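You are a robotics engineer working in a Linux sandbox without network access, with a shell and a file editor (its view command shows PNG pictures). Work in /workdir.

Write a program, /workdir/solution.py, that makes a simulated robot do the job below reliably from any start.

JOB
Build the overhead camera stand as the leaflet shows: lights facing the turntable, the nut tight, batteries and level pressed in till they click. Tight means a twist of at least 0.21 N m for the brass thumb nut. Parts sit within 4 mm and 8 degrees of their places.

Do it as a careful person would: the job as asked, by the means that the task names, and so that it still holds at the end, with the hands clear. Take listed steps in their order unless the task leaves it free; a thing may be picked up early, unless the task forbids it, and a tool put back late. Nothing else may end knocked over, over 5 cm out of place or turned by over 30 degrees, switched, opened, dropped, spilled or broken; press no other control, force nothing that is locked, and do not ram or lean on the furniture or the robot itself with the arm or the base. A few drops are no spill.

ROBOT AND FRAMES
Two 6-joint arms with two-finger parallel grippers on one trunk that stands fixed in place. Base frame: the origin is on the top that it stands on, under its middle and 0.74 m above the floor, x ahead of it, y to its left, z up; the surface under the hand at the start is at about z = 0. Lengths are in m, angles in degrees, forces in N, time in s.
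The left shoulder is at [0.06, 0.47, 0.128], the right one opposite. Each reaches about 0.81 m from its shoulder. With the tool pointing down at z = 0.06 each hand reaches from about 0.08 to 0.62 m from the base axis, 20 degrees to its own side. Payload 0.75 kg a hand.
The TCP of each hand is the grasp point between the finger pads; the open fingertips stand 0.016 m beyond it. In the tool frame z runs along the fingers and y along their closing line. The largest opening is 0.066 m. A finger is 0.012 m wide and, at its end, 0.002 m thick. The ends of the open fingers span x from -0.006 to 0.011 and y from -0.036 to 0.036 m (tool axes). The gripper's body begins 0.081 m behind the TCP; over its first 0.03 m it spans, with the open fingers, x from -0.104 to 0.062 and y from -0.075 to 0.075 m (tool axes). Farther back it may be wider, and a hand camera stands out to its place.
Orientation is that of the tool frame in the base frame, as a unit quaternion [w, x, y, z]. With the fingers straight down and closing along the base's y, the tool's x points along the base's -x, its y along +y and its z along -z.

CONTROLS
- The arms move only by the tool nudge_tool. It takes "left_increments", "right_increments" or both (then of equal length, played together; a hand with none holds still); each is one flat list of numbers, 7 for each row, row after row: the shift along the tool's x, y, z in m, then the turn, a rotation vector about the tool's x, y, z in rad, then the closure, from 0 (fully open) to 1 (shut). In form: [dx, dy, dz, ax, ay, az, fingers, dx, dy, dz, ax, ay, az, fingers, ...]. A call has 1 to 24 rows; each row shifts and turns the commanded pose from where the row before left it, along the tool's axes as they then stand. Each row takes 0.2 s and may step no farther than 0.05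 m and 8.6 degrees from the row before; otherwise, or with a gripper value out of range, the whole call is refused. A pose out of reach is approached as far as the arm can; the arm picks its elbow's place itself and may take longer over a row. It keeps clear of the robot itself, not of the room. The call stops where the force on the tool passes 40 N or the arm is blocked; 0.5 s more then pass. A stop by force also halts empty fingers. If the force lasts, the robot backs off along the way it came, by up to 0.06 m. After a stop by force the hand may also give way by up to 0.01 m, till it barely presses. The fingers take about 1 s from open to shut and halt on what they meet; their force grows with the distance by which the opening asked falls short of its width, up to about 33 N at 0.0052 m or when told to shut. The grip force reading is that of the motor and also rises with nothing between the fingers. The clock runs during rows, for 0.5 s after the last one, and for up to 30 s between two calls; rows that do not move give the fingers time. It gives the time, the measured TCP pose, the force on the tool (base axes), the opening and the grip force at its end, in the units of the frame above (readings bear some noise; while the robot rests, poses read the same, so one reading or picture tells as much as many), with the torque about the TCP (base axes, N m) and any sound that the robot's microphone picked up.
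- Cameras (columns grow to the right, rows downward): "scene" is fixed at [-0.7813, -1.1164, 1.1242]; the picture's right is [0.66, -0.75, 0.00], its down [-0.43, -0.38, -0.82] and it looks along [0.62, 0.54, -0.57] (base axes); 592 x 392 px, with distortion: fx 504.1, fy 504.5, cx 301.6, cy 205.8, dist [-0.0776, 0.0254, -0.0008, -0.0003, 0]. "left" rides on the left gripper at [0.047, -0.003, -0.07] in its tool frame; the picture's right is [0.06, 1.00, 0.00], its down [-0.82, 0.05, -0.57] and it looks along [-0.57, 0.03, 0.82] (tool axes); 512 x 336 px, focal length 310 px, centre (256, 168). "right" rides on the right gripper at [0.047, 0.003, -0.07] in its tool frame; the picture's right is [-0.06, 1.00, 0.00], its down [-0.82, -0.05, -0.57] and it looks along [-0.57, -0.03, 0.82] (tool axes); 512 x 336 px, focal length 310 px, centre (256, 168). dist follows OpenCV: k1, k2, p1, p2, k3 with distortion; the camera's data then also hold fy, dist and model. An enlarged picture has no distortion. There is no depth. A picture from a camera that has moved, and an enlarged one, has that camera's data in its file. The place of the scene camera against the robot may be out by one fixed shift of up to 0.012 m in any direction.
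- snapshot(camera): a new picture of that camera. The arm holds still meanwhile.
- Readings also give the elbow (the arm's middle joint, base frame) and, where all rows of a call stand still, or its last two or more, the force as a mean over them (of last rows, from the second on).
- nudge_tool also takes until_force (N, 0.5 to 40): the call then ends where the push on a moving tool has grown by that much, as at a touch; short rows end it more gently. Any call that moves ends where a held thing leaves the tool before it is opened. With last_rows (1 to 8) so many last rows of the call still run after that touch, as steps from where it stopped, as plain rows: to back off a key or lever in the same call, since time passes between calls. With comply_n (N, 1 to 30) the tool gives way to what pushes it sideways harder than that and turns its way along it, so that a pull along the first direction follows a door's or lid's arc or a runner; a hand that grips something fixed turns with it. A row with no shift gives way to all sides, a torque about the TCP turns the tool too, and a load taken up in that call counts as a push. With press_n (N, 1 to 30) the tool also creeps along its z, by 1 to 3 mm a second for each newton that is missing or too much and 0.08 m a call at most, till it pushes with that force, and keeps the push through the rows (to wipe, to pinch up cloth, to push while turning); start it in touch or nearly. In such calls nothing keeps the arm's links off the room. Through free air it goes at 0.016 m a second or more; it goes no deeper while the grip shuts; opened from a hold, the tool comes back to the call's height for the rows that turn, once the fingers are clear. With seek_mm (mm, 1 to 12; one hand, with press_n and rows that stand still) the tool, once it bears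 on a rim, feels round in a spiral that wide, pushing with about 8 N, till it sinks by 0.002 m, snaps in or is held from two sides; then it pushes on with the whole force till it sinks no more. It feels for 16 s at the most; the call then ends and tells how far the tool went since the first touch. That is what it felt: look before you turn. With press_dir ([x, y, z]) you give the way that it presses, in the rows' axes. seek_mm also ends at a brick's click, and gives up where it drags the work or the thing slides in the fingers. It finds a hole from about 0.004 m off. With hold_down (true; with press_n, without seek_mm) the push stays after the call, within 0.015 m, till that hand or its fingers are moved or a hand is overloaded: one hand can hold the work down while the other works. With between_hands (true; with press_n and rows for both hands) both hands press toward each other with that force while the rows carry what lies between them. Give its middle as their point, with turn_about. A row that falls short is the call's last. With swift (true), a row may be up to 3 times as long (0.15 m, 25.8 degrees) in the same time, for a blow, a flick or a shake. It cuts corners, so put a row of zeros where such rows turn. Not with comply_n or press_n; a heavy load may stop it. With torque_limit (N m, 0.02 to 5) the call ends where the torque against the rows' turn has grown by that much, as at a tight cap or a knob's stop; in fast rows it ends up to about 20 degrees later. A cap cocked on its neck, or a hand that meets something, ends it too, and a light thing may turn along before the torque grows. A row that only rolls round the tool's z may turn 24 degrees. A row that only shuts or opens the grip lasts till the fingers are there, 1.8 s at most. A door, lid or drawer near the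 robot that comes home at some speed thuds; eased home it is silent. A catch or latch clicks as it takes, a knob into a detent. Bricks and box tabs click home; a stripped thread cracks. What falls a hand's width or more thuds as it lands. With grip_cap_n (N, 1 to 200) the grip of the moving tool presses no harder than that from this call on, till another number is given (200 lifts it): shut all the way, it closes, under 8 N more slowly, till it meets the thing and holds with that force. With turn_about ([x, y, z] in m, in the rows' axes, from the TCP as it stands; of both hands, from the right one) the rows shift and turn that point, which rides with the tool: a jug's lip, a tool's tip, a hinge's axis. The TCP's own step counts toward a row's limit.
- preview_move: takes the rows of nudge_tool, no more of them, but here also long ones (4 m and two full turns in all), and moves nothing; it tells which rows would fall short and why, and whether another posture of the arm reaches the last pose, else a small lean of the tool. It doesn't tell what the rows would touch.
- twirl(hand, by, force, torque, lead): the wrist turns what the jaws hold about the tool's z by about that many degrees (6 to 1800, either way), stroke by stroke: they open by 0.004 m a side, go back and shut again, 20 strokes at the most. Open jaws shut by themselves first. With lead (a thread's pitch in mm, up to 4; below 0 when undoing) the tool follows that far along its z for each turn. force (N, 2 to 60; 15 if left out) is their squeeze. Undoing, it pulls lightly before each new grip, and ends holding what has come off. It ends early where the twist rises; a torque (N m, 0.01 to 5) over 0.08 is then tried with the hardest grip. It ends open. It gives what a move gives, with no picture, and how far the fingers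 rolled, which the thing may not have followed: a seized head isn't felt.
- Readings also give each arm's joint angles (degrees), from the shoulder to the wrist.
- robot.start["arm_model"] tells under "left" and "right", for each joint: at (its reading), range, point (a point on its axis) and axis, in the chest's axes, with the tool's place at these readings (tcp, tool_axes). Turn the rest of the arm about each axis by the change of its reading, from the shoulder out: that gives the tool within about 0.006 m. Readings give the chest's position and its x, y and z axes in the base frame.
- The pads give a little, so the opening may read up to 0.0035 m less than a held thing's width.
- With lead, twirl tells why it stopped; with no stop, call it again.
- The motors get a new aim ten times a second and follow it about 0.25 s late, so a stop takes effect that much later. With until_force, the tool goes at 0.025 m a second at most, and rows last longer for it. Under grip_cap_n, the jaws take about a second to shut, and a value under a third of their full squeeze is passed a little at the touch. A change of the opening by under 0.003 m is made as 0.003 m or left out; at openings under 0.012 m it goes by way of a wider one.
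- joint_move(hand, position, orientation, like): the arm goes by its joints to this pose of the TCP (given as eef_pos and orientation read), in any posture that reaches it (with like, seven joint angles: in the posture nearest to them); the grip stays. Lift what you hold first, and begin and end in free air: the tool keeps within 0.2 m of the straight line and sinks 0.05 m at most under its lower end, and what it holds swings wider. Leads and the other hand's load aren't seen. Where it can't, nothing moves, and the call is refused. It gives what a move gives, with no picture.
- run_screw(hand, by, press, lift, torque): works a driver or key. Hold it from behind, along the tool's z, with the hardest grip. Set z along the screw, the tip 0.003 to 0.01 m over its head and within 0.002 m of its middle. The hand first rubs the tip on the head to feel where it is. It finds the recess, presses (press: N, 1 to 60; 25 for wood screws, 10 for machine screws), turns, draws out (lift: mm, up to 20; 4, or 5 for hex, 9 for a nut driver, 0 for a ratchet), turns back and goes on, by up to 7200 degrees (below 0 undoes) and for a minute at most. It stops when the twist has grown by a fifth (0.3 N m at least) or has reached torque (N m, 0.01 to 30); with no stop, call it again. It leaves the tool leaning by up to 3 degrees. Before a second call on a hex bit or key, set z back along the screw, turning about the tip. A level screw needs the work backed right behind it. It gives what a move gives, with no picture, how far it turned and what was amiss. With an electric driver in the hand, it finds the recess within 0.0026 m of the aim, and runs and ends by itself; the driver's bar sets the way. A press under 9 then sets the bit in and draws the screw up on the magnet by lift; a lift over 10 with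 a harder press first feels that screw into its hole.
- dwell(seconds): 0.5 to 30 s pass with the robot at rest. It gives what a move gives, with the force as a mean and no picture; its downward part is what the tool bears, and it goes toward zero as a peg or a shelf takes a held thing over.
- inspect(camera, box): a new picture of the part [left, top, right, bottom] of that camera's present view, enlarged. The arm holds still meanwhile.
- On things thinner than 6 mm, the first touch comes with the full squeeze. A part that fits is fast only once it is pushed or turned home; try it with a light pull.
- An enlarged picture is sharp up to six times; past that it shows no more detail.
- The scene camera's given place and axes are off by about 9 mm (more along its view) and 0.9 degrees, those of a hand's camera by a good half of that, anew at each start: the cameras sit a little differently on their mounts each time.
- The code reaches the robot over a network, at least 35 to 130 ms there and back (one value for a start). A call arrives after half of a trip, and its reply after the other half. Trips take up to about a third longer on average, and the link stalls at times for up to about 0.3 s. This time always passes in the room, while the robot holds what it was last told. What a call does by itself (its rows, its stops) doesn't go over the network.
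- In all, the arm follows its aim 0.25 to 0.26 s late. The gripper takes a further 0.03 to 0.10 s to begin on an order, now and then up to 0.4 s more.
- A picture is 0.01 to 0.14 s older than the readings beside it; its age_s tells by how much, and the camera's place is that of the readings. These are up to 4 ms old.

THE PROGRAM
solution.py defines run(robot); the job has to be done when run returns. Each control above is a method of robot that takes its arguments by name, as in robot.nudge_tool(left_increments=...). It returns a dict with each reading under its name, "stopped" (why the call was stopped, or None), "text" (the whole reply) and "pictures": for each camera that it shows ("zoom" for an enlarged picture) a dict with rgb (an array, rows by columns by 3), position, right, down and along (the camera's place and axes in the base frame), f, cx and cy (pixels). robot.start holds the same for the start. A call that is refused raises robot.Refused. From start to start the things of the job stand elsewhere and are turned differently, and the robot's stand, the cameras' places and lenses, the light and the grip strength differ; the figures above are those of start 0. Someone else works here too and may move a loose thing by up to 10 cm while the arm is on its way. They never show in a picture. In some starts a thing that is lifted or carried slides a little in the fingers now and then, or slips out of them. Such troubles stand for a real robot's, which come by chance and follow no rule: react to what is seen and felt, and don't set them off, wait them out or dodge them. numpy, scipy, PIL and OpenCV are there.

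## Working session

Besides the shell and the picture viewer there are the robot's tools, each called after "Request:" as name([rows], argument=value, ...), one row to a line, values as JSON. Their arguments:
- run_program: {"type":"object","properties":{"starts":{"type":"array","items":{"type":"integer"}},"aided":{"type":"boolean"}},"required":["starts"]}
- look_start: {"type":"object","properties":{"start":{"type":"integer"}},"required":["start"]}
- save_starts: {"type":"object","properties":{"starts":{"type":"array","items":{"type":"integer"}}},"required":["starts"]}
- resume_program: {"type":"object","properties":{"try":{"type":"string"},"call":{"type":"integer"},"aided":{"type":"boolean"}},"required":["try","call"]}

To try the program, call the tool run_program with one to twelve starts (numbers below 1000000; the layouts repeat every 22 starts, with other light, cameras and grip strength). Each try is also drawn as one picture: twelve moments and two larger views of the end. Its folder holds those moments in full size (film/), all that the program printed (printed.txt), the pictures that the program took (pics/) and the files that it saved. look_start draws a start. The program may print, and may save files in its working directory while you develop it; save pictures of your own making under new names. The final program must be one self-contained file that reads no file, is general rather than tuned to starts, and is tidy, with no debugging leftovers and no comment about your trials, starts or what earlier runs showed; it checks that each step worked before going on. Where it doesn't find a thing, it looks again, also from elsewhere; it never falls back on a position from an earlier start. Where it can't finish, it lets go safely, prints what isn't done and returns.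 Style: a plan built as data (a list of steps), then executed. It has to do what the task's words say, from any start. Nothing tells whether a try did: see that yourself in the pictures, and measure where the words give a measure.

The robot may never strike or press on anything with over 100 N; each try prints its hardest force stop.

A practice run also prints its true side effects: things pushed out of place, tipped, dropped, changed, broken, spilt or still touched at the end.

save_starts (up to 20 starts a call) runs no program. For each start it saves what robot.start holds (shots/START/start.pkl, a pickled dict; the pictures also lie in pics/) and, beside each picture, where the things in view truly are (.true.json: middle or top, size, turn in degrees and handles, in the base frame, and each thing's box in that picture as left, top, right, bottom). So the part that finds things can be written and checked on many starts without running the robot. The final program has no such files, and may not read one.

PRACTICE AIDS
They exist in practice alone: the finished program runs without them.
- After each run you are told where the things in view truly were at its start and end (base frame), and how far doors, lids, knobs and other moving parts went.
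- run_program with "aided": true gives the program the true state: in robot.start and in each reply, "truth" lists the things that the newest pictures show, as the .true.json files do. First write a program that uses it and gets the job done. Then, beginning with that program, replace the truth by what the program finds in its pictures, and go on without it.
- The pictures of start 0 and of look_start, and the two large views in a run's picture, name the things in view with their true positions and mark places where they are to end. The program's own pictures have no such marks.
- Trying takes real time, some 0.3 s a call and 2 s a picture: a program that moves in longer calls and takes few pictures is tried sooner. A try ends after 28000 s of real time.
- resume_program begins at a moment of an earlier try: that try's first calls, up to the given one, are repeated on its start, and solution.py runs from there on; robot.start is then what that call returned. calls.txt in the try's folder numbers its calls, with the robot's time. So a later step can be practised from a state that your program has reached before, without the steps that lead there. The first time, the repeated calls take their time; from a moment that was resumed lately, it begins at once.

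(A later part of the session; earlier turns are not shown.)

Request:
run_program(starts=[44,45,46,47,48,49,50,51,52,53], aided=true)

```text
start 44: the program ran to its end; ended at 1372 s after 693 calls; force stops 0; side effects: none; picture: runs/031_start44/film.png
truly, at the start (base frame, m): stand base middle [0.309, -0.063, 0.031], turned -88.0 degrees; turntable middle [0.075, -0.29, 0.014], turned 117.0 degrees; camera column middle [0.255, 0.37, 0.1], turned -93.0 degrees; camera arm middle [0.37, 0.149, 0.009], turned 93.0 degrees; small camera middle [0.487, -0.317, 0.025], turned 124.0 degrees; light post middle [0.2, 0.373, 0.046], turned -93.0 degrees; panel light middle [0.41, 0.427, 0.025], turned -120.0 degrees; daylight diffuser middle [0.278, -0.425, 0.038], turned -66.0 degrees; light post middle [0.31, 0.367, 0.046], turned -93.0 degrees; panel light middle [0.317, 0.243, 0.025], turned -170.0 degrees; daylight diffuser middle [0.318, -0.407, 0.038], turned -66.0 degrees; white bounce card middle [0.358, -0.389, 0.049], turned -66.0 degrees; black bounce card middle [0.398, -0.37, 0.049], turned -66.0 degrees; brass thumb nut middle [0.461, 0.026, 0.008], turned 109.0 degrees; light battery middle [0.298, 0.429, 0.007], turned 47.0 degrees; light battery middle [0.041, 0.144, 0.007], turned 117.0 degrees
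truly, at the end (base frame, m): stand base middle [0.309, -0.063, 0.031], turned -88.0 degrees; turntable middle [0.075, -0.29, 0.014], turned 117.0 degrees; camera column middle [0.255, 0.37, 0.1], turned -93.0 degrees; camera arm middle [0.37, 0.149, 0.009], turned 93.0 degrees; small camera middle [0.487, -0.317, 0.025], turned 124.0 degrees; panel light middle [0.276, 0.071, 0.1], turned 2.0 degrees; daylight diffuser middle [0.286, -0.18, 0.115], turned -178.0 degrees; panel light middle [0.287, -0.2, 0.1], turned -178.0 degrees; daylight diffuser middle [0.175, -0.319, 0.002], turned -136.0 degrees; white bounce card middle [0.357, -0.389, 0.049], turned -66.0 degrees; black bounce card middle [0.398, -0.371, 0.049], turned -66.0 degrees; brass thumb nut middle [0.461, 0.026, 0.008], turned 109.0 degrees; bubble level middle [0.391, -0.267, 0.008], turned -7.0 degrees; light battery middle [0.275, 0.089, 0.113], turned 2.0 degrees; light battery middle [0.287, -0.218, 0.113], turned 3.0 degrees; card block middle [0.337, -0.398, 0.014], turned -66.0 degrees
Trouble: dev drop
Trouble: dev drop
Trouble: dev drop
Trouble: dev drop
Trouble: dev drop
Trouble: no way to take the daylight diffuser to its place
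Trouble: no way to take the daylight diffuser to its place
Trouble: no way to take the daylight diffuser to its place
Trouble: no way to take the daylight diffuser to its place
Trouble: no way to take the daylight diffuser to its place
Trouble: no way to take the daylight diffuser to its place
Trouble: no way to take the daylight diffuser to its place
Trouble: no way to take the daylight diffuser to its place
FAILURE too many troubles, the last: no way to take the daylight diffuser to its place
Trouble: dev drop
Trouble: dev drop
Trouble: dev drop
The camera stand is built.

start 45: the program ran to its end; ended at 2318 s after 1284 calls; force stops 2, the hardest at 44 N; side effects: none; picture: runs/031_start45/film.png
truly, at the start (base frame, m): stand base middle [0.249, -0.118, 0.031], turned -158.0 degrees; turntable middle [0.4, -0.369, 0.014], turned 47.0 degrees; camera column middle [0.352, 0.288, 0.1], turned -88.0 degrees; camera arm middle [0.131, 0.128, 0.009], turned 157.0 degrees; small camera middle [0.474, -0.198, 0.025], turned -92.0 degrees; light post middle [0.297, 0.287, 0.046], turned -88.0 degrees; panel light middle [0.183, 0.306, 0.025], turned -79.0 degrees; daylight diffuser middle [0.29, -0.54, 0.038], turned -87.0 degrees; light post middle [0.407, 0.29, 0.046], turned -88.0 degrees; panel light middle [0.385, 0.157, 0.025], turned -109.0 degrees; daylight diffuser middle [0.334, -0.538, 0.038], turned -87.0 degrees; white bounce card middle [0.378, -0.536, 0.049], turned -87.0 degrees; black bounce card middle [0.422, -0.533, 0.049], turned -87.0 degrees; brass thumb nut middle [0.464, -0.106, 0.008], turned 79.0 degrees; bubble level middle [0.295, -0.38, 0.008], turned -109.0 degrees; light battery middle [0.254, 0.189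, 0.007], turned 164.0 degrees
truly, at the end (base frame, m): stand base middle [0.249, -0.118, 0.031], turned -158.0 degrees; turntable middle [0.238, -0.092, 0.025], turned 117.0 degrees; camera column middle [0.277, -0.188, 0.105], turned 112.0 degrees; camera arm middle [0.256, -0.134, 0.179], turned -159.0 degrees; small camera middle [0.239, -0.09, 0.185], turned 21.0 degrees; light post middle [0.296, 0.287, 0.046], turned -88.0 degrees; panel light middle [0.183, 0.306, 0.025], turned -79.0 degrees; daylight diffuser middle [0.289, -0.539, 0.038], turned -88.0 degrees; light post middle [0.406, 0.29, 0.046], turned -88.0 degrees; panel light middle [0.385, 0.164, 0.025], turned -110.0 degrees; daylight diffuser middle [0.333, -0.537, 0.038], turned -88.0 degrees; white bounce card middle [0.325, -0.162, 0.054], turned -137.0 degrees; black bounce card middle [0.202, -0.193, 0.054], turned 166.0 degrees; brass thumb nut middle [0.276, -0.187, 0.192], turned -88.0 degrees; bubble level middle [0.258, -0.141, 0.191], turned 118.0 degrees; light battery middle [0.254, 0.189, 0.007], turned 164.0 degrees
Trouble: no way to take the turntable to its place
Trouble: no way to take the turntable to its place
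Trouble: no way to take the turntable to its place
Trouble: dev drop
Trouble: dev drop
Trouble: dev drop
Trouble: no free way for the left arm
Trouble: no free way for the left arm
Trouble: dev drop
Trouble: dev drop
Trouble: dev drop
Trouble: dev drop
Trouble: the right arm was stopped (stopped in row 3 (right hand): the held thing left the tool; the commanded pose is now the measured one)
Trouble: the bubble level is not where it was
Trouble: dev drop
The camera stand is built.

start 46: the program ran to its end; ended at 1359 s after 663 calls; force stops 0; side effects: none; picture: runs/031_start46/film.png
truly, at the start (base frame, m): stand base middle [0.272, -0.015, 0.031], turned -92.0 degrees; turntable middle [0.276, -0.27, 0.014], turned 178.0 degrees; camera column middle [0.361, 0.435, 0.1], turned -95.0 degrees; camera arm middle [0.298, 0.195, 0.009], turned -90.0 degrees; small camera middle [0.422, -0.426, 0.025], turned 78.0 degrees; panel light middle [0.29, 0.322, 0.025], turned 179.0 degrees; daylight diffuser middle [0.224, -0.391, 0.038], turned -87.0 degrees; light post middle [0.416, 0.43, 0.046], turned -95.0 degrees; panel light middle [0.147, 0.246, 0.025], turned -56.0 degrees; daylight diffuser middle [0.268, -0.388, 0.038], turned -87.0 degrees; white bounce card middle [0.312, -0.386, 0.049], turned -87.0 degrees; black bounce card middle [0.356, -0.384, 0.049], turned -87.0 degrees; brass thumb nut middle [0.266, -0.497, 0.008], turned -137.0 degrees; bubble level middle [0.37, -0.255, 0.008], turned -17.0 degrees; light battery middle [0.39, 0.307, 0.007], turned 79.0 degrees; light battery middle [0.551, 0.216, 0.007], turned 116.0 degrees
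truly, at the end (base frame, m): stand base middle [0.272, -0.015, 0.031], turned -92.0 degrees; turntable middle [0.276, -0.27, 0.014], turned 178.0 degrees; camera arm middle [0.299, 0.182, 0.009], turned -98.0 degrees; small camera middle [0.422, -0.426, 0.025], turned 78.0 degrees; light post middle [0.248, 0.111, 0.051], turned 178.0 degrees; panel light middle [0.248, 0.121, 0.1], turned -2.0 degrees; daylight diffuser middle [0.417, -0.125, 0.002], turned -177.0 degrees; light post middle [0.241, -0.141, 0.051], turned 88.0 degrees; panel light middle [0.241, -0.15, 0.1], turned 178.0 degrees; daylight diffuser middle [0.409, -0.272, 0.002], turned -34.0 degrees; white bounce card middle [0.311, -0.386, 0.049], turned -87.0 degrees; black bounce card middle [0.355, -0.384, 0.049], turned -87.0 degrees; brass thumb nut middle [0.266, -0.497, 0.008], turned -137.0 degrees; bubble level middle [0.37, -0.255, 0.008], turned -17.0 degrees; light battery middle [0.249, 0.139, 0.113], turned -2.0 degrees; light battery middle [0.24, -0.168, 0.113], turned -2.0 degrees
Trouble: dev drop
Trouble: dev drop
Trouble: dev drop
Trouble: dev drop
Trouble: dev drop
Trouble: no way to take the daylight diffuser to its place
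Trouble: no way to take the daylight diffuser to its place
Trouble: no way to take the daylight diffuser to its place
Trouble: no way to take the daylight diffuser to its place
Trouble: no way to take the daylight diffuser to its place
Trouble: no way to take the daylight diffuser to its place
Trouble: no way to take the daylight diffuser to its place
Trouble: no way to take the daylight diffuser to its place
FAILURE too many troubles, the last: no way to take the daylight diffuser to its place
Trouble: dev drop
Trouble: no way to take the daylight diffuser to its place
Trouble: no way to take the daylight diffuser to its place
Trouble: no way to take the daylight diffuser to its place
Trouble: no way to take the daylight diffuser to its place
Trouble: no way to take the daylight diffuser to its place
Trouble: no way to take the daylight diffuser to its place
Trouble: no way to take the daylight diffuser to its place
Trouble: no way to take the daylight diffuser to its place
FAILURE too many troubles, the last: no way to take the daylight diffuser to its place
Trouble: dev drop
Trouble: dev drop
The camera stand is built.

start 47: the program ran to its end; ended at 1699 s after 1015 calls; force stops 0; side effects: none; picture: runs/031_start47/film.png
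truly, at the start (base frame, m): stand base middle [0.258, -0.057, 0.031], turned 19.0 degrees; turntable middle [0.179, -0.339, 0.014], turned -14.0 degrees; camera column middle [0.278, 0.339, 0.1], turned -95.0 degrees; camera arm middle [0.338, 0.17, 0.009], turned -86.0 degrees; small camera middle [0.311, -0.51, 0.025], turned 61.0 degrees; light post middle [0.223, 0.344, 0.046], turned -95.0 degrees; panel light middle [0.355, 0.427, 0.025], turned -85.0 degrees; daylight diffuser middle [0.307, -0.404, 0.038], turned -92.0 degrees; light post middle [0.333, 0.334, 0.046], turned -95.0 degrees; panel light middle [0.573, 0.234, 0.025], turned 0.0 degrees; daylight diffuser middle [0.351, -0.406, 0.038], turned -92.0 degrees; white bounce card middle [0.395, -0.407, 0.049], turned -92.0 degrees; black bounce card middle [0.439, -0.409, 0.049], turned -92.0 degrees; brass thumb nut middle [0.349, -0.288, 0.008], turned 166.0 degrees; light battery middle [0.473, 0.142, 0.007], turned -178.0 degrees; light battery middle [0.091, 0.24, 0.007], turned 58.0 degrees
truly, at the end (base frame, m): stand base middle [0.258, -0.057, 0.031], turned 19.0 degrees; turntable middle [0.267, -0.084, 0.025], turned 31.0 degrees; camera column middle [0.233, 0.015, 0.105], turned -71.0 degrees; camera arm middle [0.251, -0.04, 0.179], turned 18.0 degrees; small camera middle [0.266, -0.086, 0.185], turned -163.0 degrees; light post middle [0.221, 0.344, 0.046], turned -96.0 degrees; panel light middle [0.355, 0.427, 0.025], turned -85.0 degrees; daylight diffuser middle [0.306, -0.405, 0.038], turned -93.0 degrees; light post middle [0.331, 0.334, 0.046], turned -96.0 degrees; panel light middle [0.573, 0.234, 0.025], turned 0.0 degrees; daylight diffuser middle [0.35, -0.408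, 0.038], turned -93.0 degrees; white bounce card middle [0.169, -0.029, 0.053], turned 54.0 degrees; black bounce card middle [0.309, 0.02, 0.053], turned 164.0 degrees; brass thumb nut middle [0.233, 0.013, 0.192], turned 11.0 degrees; bubble level middle [0.476, -0.275, 0.008], turned -65.0 degrees; light battery middle [0.473, 0.142, 0.007], turned -178.0 degrees
Trouble: dev drop
Trouble: dev drop
Trouble: dev drop
Trouble: dev drop
Trouble: dev drop
Trouble: dev drop
Trouble: dev drop
Trouble: dev drop
Trouble: no way to take the bubble level to its place
Trouble: no way to take the bubble level to its place
Trouble: no way to take the bubble level to its place
Trouble: no way to take the bubble level to its place
Trouble: no way to take the bubble level to its place
Trouble: no way to take the bubble level to its place
Trouble: no way to take the bubble level to its place
Trouble: no way to take the bubble level to its place
FAILURE too many troubles, the last: no way to take the bubble level to its place
The camera stand is built.

start 48: the program ran to its end; ended at 1482 s after 761 calls; force stops 0; side effects: none; picture: runs/031_start48/film.png
truly, at the start (base frame, m): stand base middle [0.318, 0.18, 0.031], turned -90.0 degrees; turntable middle [0.196, -0.046, 0.014], turned -177.0 degrees; camera column middle [0.225, 0.619, 0.1], turned -91.0 degrees; camera arm middle [0.306, 0.412, 0.009], turned -99.0 degrees; small camera middle [0.477, 0.078, 0.025], turned -170.0 degrees; light post middle [0.17, 0.62, 0.046], turned -91.0 degrees; panel light middle [0.403, 0.601, 0.025], turned -22.0 degrees; daylight diffuser middle [0.265, -0.231, 0.038], turned -79.0 degrees; light post middle [0.28, 0.618, 0.046], turned -91.0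 degrees; panel light middle [0.417, 0.505, 0.025], turned 166.0 degrees; daylight diffuser middle [0.309, -0.223, 0.038], turned -79.0 degrees; white bounce card middle [0.352, -0.214, 0.049], turned -79.0 degrees; black bounce card middle [0.395, -0.206, 0.049], turned -79.0 degrees; brass thumb nut middle [0.537, -0.078, 0.008], turned -84.0 degrees; bubble level middle [0.5, -0.199, 0.008], turned -41.0 degrees; light battery middle [0.211, 0.514, 0.007], turned -177.0 degrees
truly, at the end (base frame, m): stand base middle [0.317, 0.18, 0.031], turned -90.0 degrees; turntable middle [0.196, -0.046, 0.014], turned -177.0 degrees; camera column middle [0.225, 0.618, 0.1], turned -91.0 degrees; camera arm middle [0.301, 0.401, 0.009], turned -112.0 degrees; small camera middle [0.477, 0.078, 0.025], turned -170.0 degrees; panel light middle [0.29, 0.311, 0.1], turned 0.0 degrees; daylight diffuser middle [0.289, 0.064, 0.115], turned 0.0 degrees; panel light middle [0.29, 0.045, 0.1], turned 180.0 degrees; daylight diffuser middle [0.29, 0.29, 0.113], turned 0.0 degrees; white bounce card middle [0.353, -0.214, 0.049], turned -79.0 degrees; black bounce card middle [0.396, -0.206, 0.049], turned -79.0 degrees; brass thumb nut middle [0.537, -0.078, 0.008], turned -84.0 degrees; bubble level middle [0.5, -0.199, 0.008], turned -41.0 degrees; light battery middle [0.211, 0.514, 0.007], turned -177.0 degrees; light battery middle [0.29, 0.026, 0.113], turned 0.0 degrees; post block middle [0.225, 0.618, 0.015], turned -1.0 degrees
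Trouble: dev drop
Trouble: dev drop
Trouble: dev drop
Trouble: dev drop
Trouble: dev drop
Trouble: dev drop
Trouble: no way to take the light battery to its place
Trouble: no way to take the light battery to its place
Trouble: no way to take the light battery to its place
Trouble: no way to take the light battery to its place
Trouble: no way to take the light battery to its place
Trouble: no way to take the light battery to its place
Trouble: no way to take the light battery to its place
Trouble: no way to take the light battery to its place
Trouble: no way to take the light battery to its place
FAILURE too many troubles, the last: no way to take the light battery to its place
Trouble: dev drop
The camera stand is built.

start 49: the program ran to its end; ended at 1543 s after 906 calls; force stops 0; side effects: none; picture: runs/031_start49/film.png
truly, at the start (base frame, m): stand base middle [0.333, 0.038, 0.031], turned 87.0 degrees; turntable middle [0.216, -0.233, 0.014], turned -100.0 degrees; camera column middle [0.397, 0.475, 0.1], turned -79.0 degrees; camera arm middle [-0.01, 0.159, 0.009], turned 154.0 degrees; small camera middle [0.102, -0.213, 0.025], turned -70.0 degrees; light post middle [0.343, 0.465, 0.046], turned -79.0 degrees; panel light middle [0.156, -0.038, 0.025], turned -127.0 degrees; daylight diffuser middle [0.255, -0.364, 0.038], turned -102.0 degrees; light post middle [0.451, 0.485, 0.046], turned -79.0 degrees; panel light middle [0.473, 0.373, 0.025], turned -130.0 degrees; daylight diffuser middle [0.298, -0.373, 0.038], turned -102.0 degrees; white bounce card middle [0.341, -0.382, 0.049], turned -102.0 degrees; black bounce card middle [0.384, -0.391, 0.049], turned -102.0 degrees; brass thumb nut middle [0.376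, -0.204, 0.008], turned 90.0 degrees; bubble level middle [0.503, -0.254, 0.008], turned -133.0 degrees; light battery middle [0.125, 0.074, 0.007], turned -41.0 degrees
truly, at the end (base frame, m): stand base middle [0.333, 0.038, 0.031], turned 87.0 degrees; turntable middle [0.361, 0.036, 0.025], turned 70.0 degrees; camera column middle [0.256, 0.043, 0.105], turned -96.0 degrees; camera arm middle [0.126, 0.003, 0.009], turned 124.0 degrees; small camera middle [0.102, -0.213, 0.025], turned -70.0 degrees; light post middle [0.341, 0.464, 0.046], turned -80.0 degrees; panel light middle [0.155, -0.042, 0.025], turned -125.0 degrees; daylight diffuser middle [0.253, -0.365, 0.038], turned -102.0 degrees; light post middle [0.449, 0.484, 0.046], turned -80.0 degrees; panel light middle [0.473, 0.373, 0.025], turned -130.0 degrees; daylight diffuser middle [0.296, -0.374, 0.038], turned -102.0 degrees; white bounce card middle [0.277, -0.03, 0.054], turned 122.0 degrees; black bounce card middle [0.281, 0.115, 0.053], turned -128.0 degrees; brass thumb nut middle [0.256, 0.043, 0.191], turned -169.0 degrees; bubble level middle [0.511, -0.268, 0.008], turned -135.0 degrees; light battery middle [0.124, 0.078, 0.007], turned -45.0 degrees
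Trouble: dev drop
Trouble: dev drop
Trouble: dev drop
Trouble: no way to take the black bounce card to its place
Trouble: no way to take the black bounce card to its place
Trouble: no way to take the black bounce card to its place
Trouble: no way to take the black bounce card to its place
Trouble: no way to take the black bounce card to its place
Trouble: no way to take the black bounce card to its place
Trouble: dev drop
Trouble: dev drop
Trouble: no way to take the camera arm to its place
Trouble: no way to take the camera arm to its place
Trouble: no way to take the camera arm to its place
Trouble: no way to take the camera arm to its place
Trouble: no way to take the camera arm to its place
Trouble: no way to take the camera arm to its place
Trouble: no way to take the camera arm to its place
Trouble: no way to take the camera arm to its place
FAILURE too many troubles, the last: no way to take the camera arm to its place
Trouble: no free way for the left arm
Trouble: the brass thumb nut is not where it was
Trouble: dev drop
The camera stand is built.

start 50: the program ran to its end; ended at 704 s after 365 calls; force stops 0; side effects: none; picture: runs/031_start50/film.png
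truly, at the start (base frame, m): stand base middle [0.312, -0.019, 0.031], turned -90.0 degrees; turntable middle [0.134, -0.255, 0.014], turned 105.0 degrees; camera column middle [0.261, 0.434, 0.1], turned -101.0 degrees; camera arm middle [0.091, 0.235, 0.009], turned 154.0 degrees; small camera middle [0.469, -0.005, 0.025], turned -158.0 degrees; light post middle [0.207, 0.445, 0.046], turned -101.0 degrees; panel light middle [0.229, 0.255, 0.025], turned -39.0 degrees; daylight diffuser middle [0.304, -0.427, 0.038], turned -78.0 degrees; light post middle [0.315, 0.423, 0.046], turned -101.0 degrees; panel light middle [0.47, 0.321, 0.025], turned -150.0 degrees; daylight diffuser middle [0.347, -0.418, 0.038], turned -78.0 degrees; white bounce card middle [0.39, -0.409, 0.049], turned -78.0 degrees; black bounce card middle [0.433, -0.399, 0.049], turned -78.0 degrees; brass thumb nut middle [0.169, -0.068, 0.008], turned 126.0 degrees; bubble level middle [0.238, -0.248, 0.008], turned -8.0 degrees; light battery middle [0.429, 0.211, 0.007], turned -10.0 degrees
truly, at the end (base frame, m): stand base middle [0.312, -0.019, 0.031], turned -90.0 degrees; turntable middle [0.134, -0.255, 0.014], turned 105.0 degrees; camera column middle [0.26, 0.434, 0.1], turned -101.0 degrees; camera arm middle [0.091, 0.235, 0.009], turned 154.0 degrees; small camera middle [0.469, -0.005, 0.025], turned -158.0 degrees; light post middle [0.264, 0.3, 0.024], turned 136.0 degrees; panel light middle [0.226, 0.25, 0.025], turned -34.0 degrees; daylight diffuser middle [0.304, -0.427, 0.038], turned -78.0 degrees; light post middle [0.291, 0.034, 0.017], turned -48.0 degrees; panel light middle [0.47, 0.321, 0.025], turned -150.0 degrees; daylight diffuser middle [0.347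, -0.418, 0.038], turned -78.0 degrees; white bounce card middle [0.39, -0.409, 0.049], turned -78.0 degrees; black bounce card middle [0.433, -0.399, 0.049], turned -78.0 degrees; brass thumb nut middle [0.169, -0.068, 0.008], turned 126.0 degrees; bubble level middle [0.238, -0.248, 0.008], turned -8.0 degrees; light battery middle [0.429, 0.211, 0.007], turned -10.0 degrees
Trouble: dev drop
FAILURE the light post is nowhere to be seen
Trouble: dev drop
FAILURE the light post is nowhere to be seen
The camera stand is built.

start 51: the program ran to its end; ended at 1731 s after 861 calls; force stops 0; side effects: none; picture: runs/031_start51/film.png
truly, at the start (base frame, m): stand base middle [0.339, 0.047, 0.031], turned -77.0 degrees; turntable middle [0.271, -0.226, 0.014], turned -86.0 degrees; camera column middle [0.257, 0.477, 0.1], turned -93.0 degrees; camera arm middle [0.214, 0.299, 0.009], turned -89.0 degrees; small camera middle [0.408, -0.22, 0.025], turned -19.0 degrees; light post middle [0.202, 0.48, 0.046], turned -93.0 degrees; panel light middle [0.332, 0.587, 0.025], turned -94.0 degrees; daylight diffuser middle [0.21, -0.376, 0.038], turned -78.0 degrees; light post middle [0.312, 0.474, 0.046], turned -93.0 degrees; panel light middle [0.457, 0.298, 0.025], turned -109.0 degrees; daylight diffuser middle [0.253, -0.367, 0.038], turned -78.0 degrees; white bounce card middle [0.296, -0.358, 0.049], turned -78.0 degrees; black bounce card middle [0.339, -0.348, 0.049], turned -78.0 degrees; brass thumb nut middle [0.1, -0.272, 0.008], turned 157.0 degrees; bubble level middle [0.405, -0.301, 0.008], turned -1.0 degrees; light battery middle [0.516, 0.448, 0.007], turned -168.0 degrees
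truly, at the end (base frame, m): stand base middle [0.339, 0.047, 0.031], turned -77.0 degrees; turntable middle [0.312, 0.041, 0.025], turned 59.0 degrees; camera column middle [0.477, 0.084, 0.01], turned -172.0 degrees; camera arm middle [0.214, 0.299, 0.009], turned -89.0 degrees; small camera middle [0.408, -0.22, 0.025], turned -19.0 degrees; light post middle [0.201, 0.481, 0.046], turned -93.0 degrees; panel light middle [0.332, 0.587, 0.025], turned -94.0 degrees; daylight diffuser middle [0.21, -0.376, 0.038], turned -78.0 degrees; light post middle [0.311, 0.474, 0.046], turned -93.0 degrees; panel light middle [0.457, 0.298, 0.025], turned -109.0 degrees; daylight diffuser middle [0.253, -0.367, 0.038], turned -78.0 degrees; white bounce card middle [0.294, -0.349, 0.05], turned -78.0 degrees; black bounce card middle [0.41, -0.012, 0.053], turned -112.0 degrees; brass thumb nut middle [0.1, -0.272, 0.008], turned 157.0 degrees; bubble level middle [0.405, -0.301, 0.008], turned -1.0 degrees; light battery middle [0.516, 0.448, 0.007], turned -168.0 degrees
Trouble: dev drop
Trouble: dev drop
Trouble: no way to take the white bounce card to its place
Trouble: no way to take the white bounce card to its place
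Trouble: no way to take the white bounce card to its place
Trouble: no way to take the white bounce card to its place
Trouble: no way to take the white bounce card to its place
Trouble: no way to take the white bounce card to its place
Trouble: no way to take the white bounce card to its place
Trouble: no way to take the white bounce card to its place
FAILURE too many troubles, the last: no way to take the white bounce card to its place
Trouble: dev drop
Trouble: dev drop
Trouble: the column didn't stay in its seat
Trouble: the column didn't stay in its seat
Trouble: the column didn't stay in its seat
Trouble: the column didn't stay in its seat
Trouble: the column didn't stay in its seat
Trouble: the column didn't stay in its seat
Trouble: no way to take the camera column to its place
Trouble: no way to take the camera column to its place
FAILURE too many troubles, the last: no way to take the camera column to its place
The camera stand is built.

start 52: the program ran to its end; ended at 1509 s after 783 calls; force stops 0; side effects: none; picture: runs/031_start52/film.png
truly, at the start (base frame, m): stand base middle [0.301, 0.082, 0.031], turned -90.0 degrees; turntable middle [0.184, -0.179, 0.014], turned -121.0 degrees; camera column middle [0.325, 0.53, 0.1], turned -80.0 degrees; camera arm middle [0.173, 0.291, 0.009], turned -90.0 degrees; small camera middle [0.451, -0.115, 0.025], turned -108.0 degrees; light post middle [0.271, 0.521, 0.046], turned -80.0 degrees; panel light middle [0.469, 0.254, 0.025], turned 177.0 degrees; daylight diffuser middle [0.332, -0.354, 0.038], turned -69.0 degrees; light post middle [0.38, 0.54, 0.046], turned -80.0 degrees; panel light middle [0.353, 0.392, 0.025], turned 145.0 degrees; daylight diffuser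 middle [0.374, -0.339, 0.038], turned -69.0 degrees; white bounce card middle [0.415, -0.323, 0.049], turned -69.0 degrees; black bounce card middle [0.456, -0.307, 0.049], turned -69.0 degrees; brass thumb nut middle [0.163, 0.184, 0.008], turned 129.0 degrees; bubble level middle [0.443, 0.016, 0.008], turned -21.0 degrees; light battery middle [0.51, 0.403, 0.007], turned -124.0 degrees
truly, at the end (base frame, m): stand base middle [0.301, 0.082, 0.031], turned -90.0 degrees; turntable middle [0.184, -0.179, 0.014], turned -121.0 degrees; camera column middle [0.324, 0.53, 0.1], turned -80.0 degrees; camera arm middle [0.173, 0.291, 0.009], turned -90.0 degrees; small camera middle [0.451, -0.115, 0.025], turned -108.0 degrees; light post middle [0.274, -0.044, 0.051], turned 90.0 degrees; panel light middle [0.273, -0.053, 0.1], turned 180.0 degrees; daylight diffuser middle [0.273, -0.033, 0.115], turned 180.0 degrees; light post middle [0.274, 0.208, 0.051], turned -90.0 degrees; panel light middle [0.274, 0.218, 0.1], turned 0.0 degrees; daylight diffuser middle [0.274, 0.198, 0.115], turned 0.0 degrees; white bounce card middle [0.413, -0.324, 0.049], turned -70.0 degrees; black bounce card middle [0.454, -0.309, 0.049], turned -70.0 degrees; brass thumb nut middle [0.163, 0.184, 0.008], turned 129.0 degrees; light battery middle [0.274, 0.236, 0.113], turned 0.0 degrees; light battery middle [0.273, -0.072, 0.113], turned 0.0 degrees
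Trouble: dev drop
Trouble: dev drop
Trouble: dev drop
Trouble: dev drop
Trouble: dev drop
Trouble: dev drop
Trouble: dev drop
Trouble: dev drop
The camera stand is built.

start 53: the program ran to its end; ended at 1245 s after 636 calls; force stops 0; side effects: none; picture: runs/031_start53/film.png
truly, at the start (base frame, m): stand base middle [0.303, -0.025, 0.031], turned -84.0 degrees; turntable middle [0.175, -0.295, 0.014], turned -73.0 degrees; camera column middle [0.337, 0.416, 0.1], turned -98.0 degrees; camera arm middle [0.339, 0.229, 0.009], turned -91.0 degrees; small camera middle [0.462, -0.143, 0.025], turned -82.0 degrees; light post middle [0.283, 0.424, 0.046], turned -98.0 degrees; panel light middle [0.537, 0.253, 0.025], turned -109.0 degrees; daylight diffuser middle [0.198, -0.434, 0.038], turned -91.0 degrees; light post middle [0.391, 0.408, 0.046], turned -98.0 degrees; panel light middle [0.508, 0.361, 0.025], turned 99.0 degrees; daylight diffuser middle [0.242, -0.434, 0.038], turned -91.0 degrees; white bounce card middle [0.286, -0.435, 0.049], turned -91.0 degrees; black bounce card middle [0.33, -0.435, 0.049], turned -91.0 degrees; brass thumb nut middle [0.121, -0.061, 0.008], turned -50.0 degrees; bubble level middle [0.415, -0.39, 0.008], turned -54.0 degrees; light battery middle [0.148, 0.315, 0.007], turned -71.0 degrees
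truly, at the end (base frame, m): stand base middle [0.303, -0.024, 0.031], turned -84.0 degrees; turntable middle [0.275, -0.027, 0.025], turned 178.0 degrees; camera column middle [0.393, -0.045, 0.029], turned 152.0 degrees; camera arm middle [0.339, 0.229, 0.009], turned -91.0 degrees; small camera middle [0.462, -0.143, 0.025], turned -82.0 degrees; light post middle [0.282, 0.424, 0.046], turned -98.0 degrees; panel light middle [0.547, 0.254, 0.025], turned -100.0 degrees; daylight diffuser middle [0.198, -0.434, 0.038], turned -91.0 degrees; light post middle [0.391, 0.408, 0.046], turned -98.0 degrees; panel light middle [0.508, 0.361, 0.025], turned 99.0 degrees; daylight diffuser middle [0.242, -0.435, 0.038], turned -91.0 degrees; white bounce card middle [0.35, 0.055, 0.053], turned 131.0 degrees; black bounce card middle [0.366, -0.093, 0.053], turned -119.0 degrees; brass thumb nut middle [0.121, -0.061, 0.008], turned -50.0 degrees; bubble level middle [0.454, -0.377, 0.008], turned -62.0 degrees; light battery middle [0.148, 0.315, 0.007], turned -71.0 degrees
Trouble: dev drop
Trouble: dev drop
Trouble: dev drop
Trouble: dev drop
Trouble: the column didn't stay in its seat
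Trouble: the right arm can't reach there
FAILURE the camera column is nowhere to be seen
The camera stand is built.
```

```bash
cd /workdir; ls; ls runs | tail -15; wc -l src/*; cat tools/sm.py; cat tools/lg.sh
```

```text
pics
runs
shots
solution.py
src
start0
tools
029_start26
029_start28
029_start32
029_start7
029_start9
031_start44
031_start45
031_start46
031_start47
031_start48
031_start49
031_start50
031_start51
031_start52
031_start53
    89 src/a_geometry.py
    50 src/b_kinematics.py
   272 src/c_shapes.py
   135 src/d_parts.py
   263 src/e_vision.py
   210 src/f_arm.py
   237 src/g_cell.py
   262 src/h_find.py
     1 src/head.txt
   173 src/i_route.py
   194 src/j_survey.py
   253 src/k_skills.py
   110 src/l_nut.py
    79 src/m_mend.py
    24 src/p_plan.py
   127 src/q_run.py
  2479 total
"""compact summary of runs: sm.py PREFIX [K..]"""
import sys,glob,re
for f in sorted(glob.glob(f'/workdir/runs/{sys.argv[1]}_start*/log.txt'),key=lambda f:int(f.split('start')[-1].split('/')[0])):
    k=f.split('start')[-1].split('/')[0]
    if sys.argv[2:] and k not in sys.argv[2:]: continue
    out=[]; last=None; true=''
    for l in open(f):
        l=re.sub(r'\s+',' ',l).strip().replace('[ ','[').replace(' ]',']').replace('. ',' ').replace('.]',']')
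        if l.startswith('##'):
            t=l[3:].split(' real')[0]
            if t!=last: out.append('\n '+t+':'); last=t
        elif l.startswith('DEVDROP'): out.append('DROP@'+l.split('[')[0].split()[-1]+'['+l.split('[')[1].split(']')[0].split()[-1]+']')
        elif l.startswith('TROUBLE') and 'dev drop' not in l:
            m=l[8:].split(' < ')
            out.append('T<'+re.sub(r'the |\(stopped in row \d+ \(\w+ hand\): |\(the readings.*|; the commanded.*','',m[0])[:60]+' '+' '.join(m[-1].split()[-3:-1])+'>')
        elif l.startswith('locate'): out.append('L'+l.split()[1]+('' if l.endswith('True') else '-'))
        elif l.startswith('FOUND'):
            m=re.match(r'FOUND \[(.*?)\] lean (\d+) true \[(.*?)\] tilt (\d+)',l)
            out.append('F(z%s %s/%s e%s)'%(m[1].split()[-1],m[2],m[4],','.join('%.0f'%float(v) for v in m[3].split())) if m else 'F?')
        elif l.startswith('take '):
            m=re.search(r'(left|right) to (\w+)',l); out.append(m[1][0]+'>'+m[2])
        elif l.startswith('push_home'): out.append('push')
        elif 'heard: snap' in l: out.append('snap')
        elif 'passed its limit' in l and l.startswith('!'): out.append('STOP'+re.search(r'at (\d+)',l)[1])
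        elif 'held thing left' in l and l.startswith('!'): out.append('SLIP')
        elif l.startswith('BUILT'): out.append('ok')
        elif l.startswith('FAILURE'): out.append('FAILURE '+l[8:70])
        elif l.startswith(('Traceback','END')) or 'Error' in l: out.append(l[:70])
        elif l.startswith('TRUE'): true=l
    s=' '.join(out); s=re.sub(r'\n [a-z ]+: (?:[lr]>\w+ )+(?:push snap )?ok ?(?=\n|END)','',s) if '-a' not in sys.argv else s
    print('==',k,s); print('  ',true)
#!/bin/bash
# lg.sh RUN FROMPATTERN [N]: compact log
awk "/$2/{f=1} f" /workdir/runs/$1/log.txt | sed -e 's/, /,/g' -e 's/  */ /g' -e 's/ eyes.*//' -e 's/\[ /[/g' -e 's/ \]/]/g' | awk '/^ run/{printf "%s",substr($0,5); r=1; next} {if(r)printf "\n"; r=0; print}' | grep -v -E "^ (settle|enter|release|line_up)|File|~~|^ +(r=f|self\.|f\.)" | cut -c1-${4:-210} | head -${3:-80}
```

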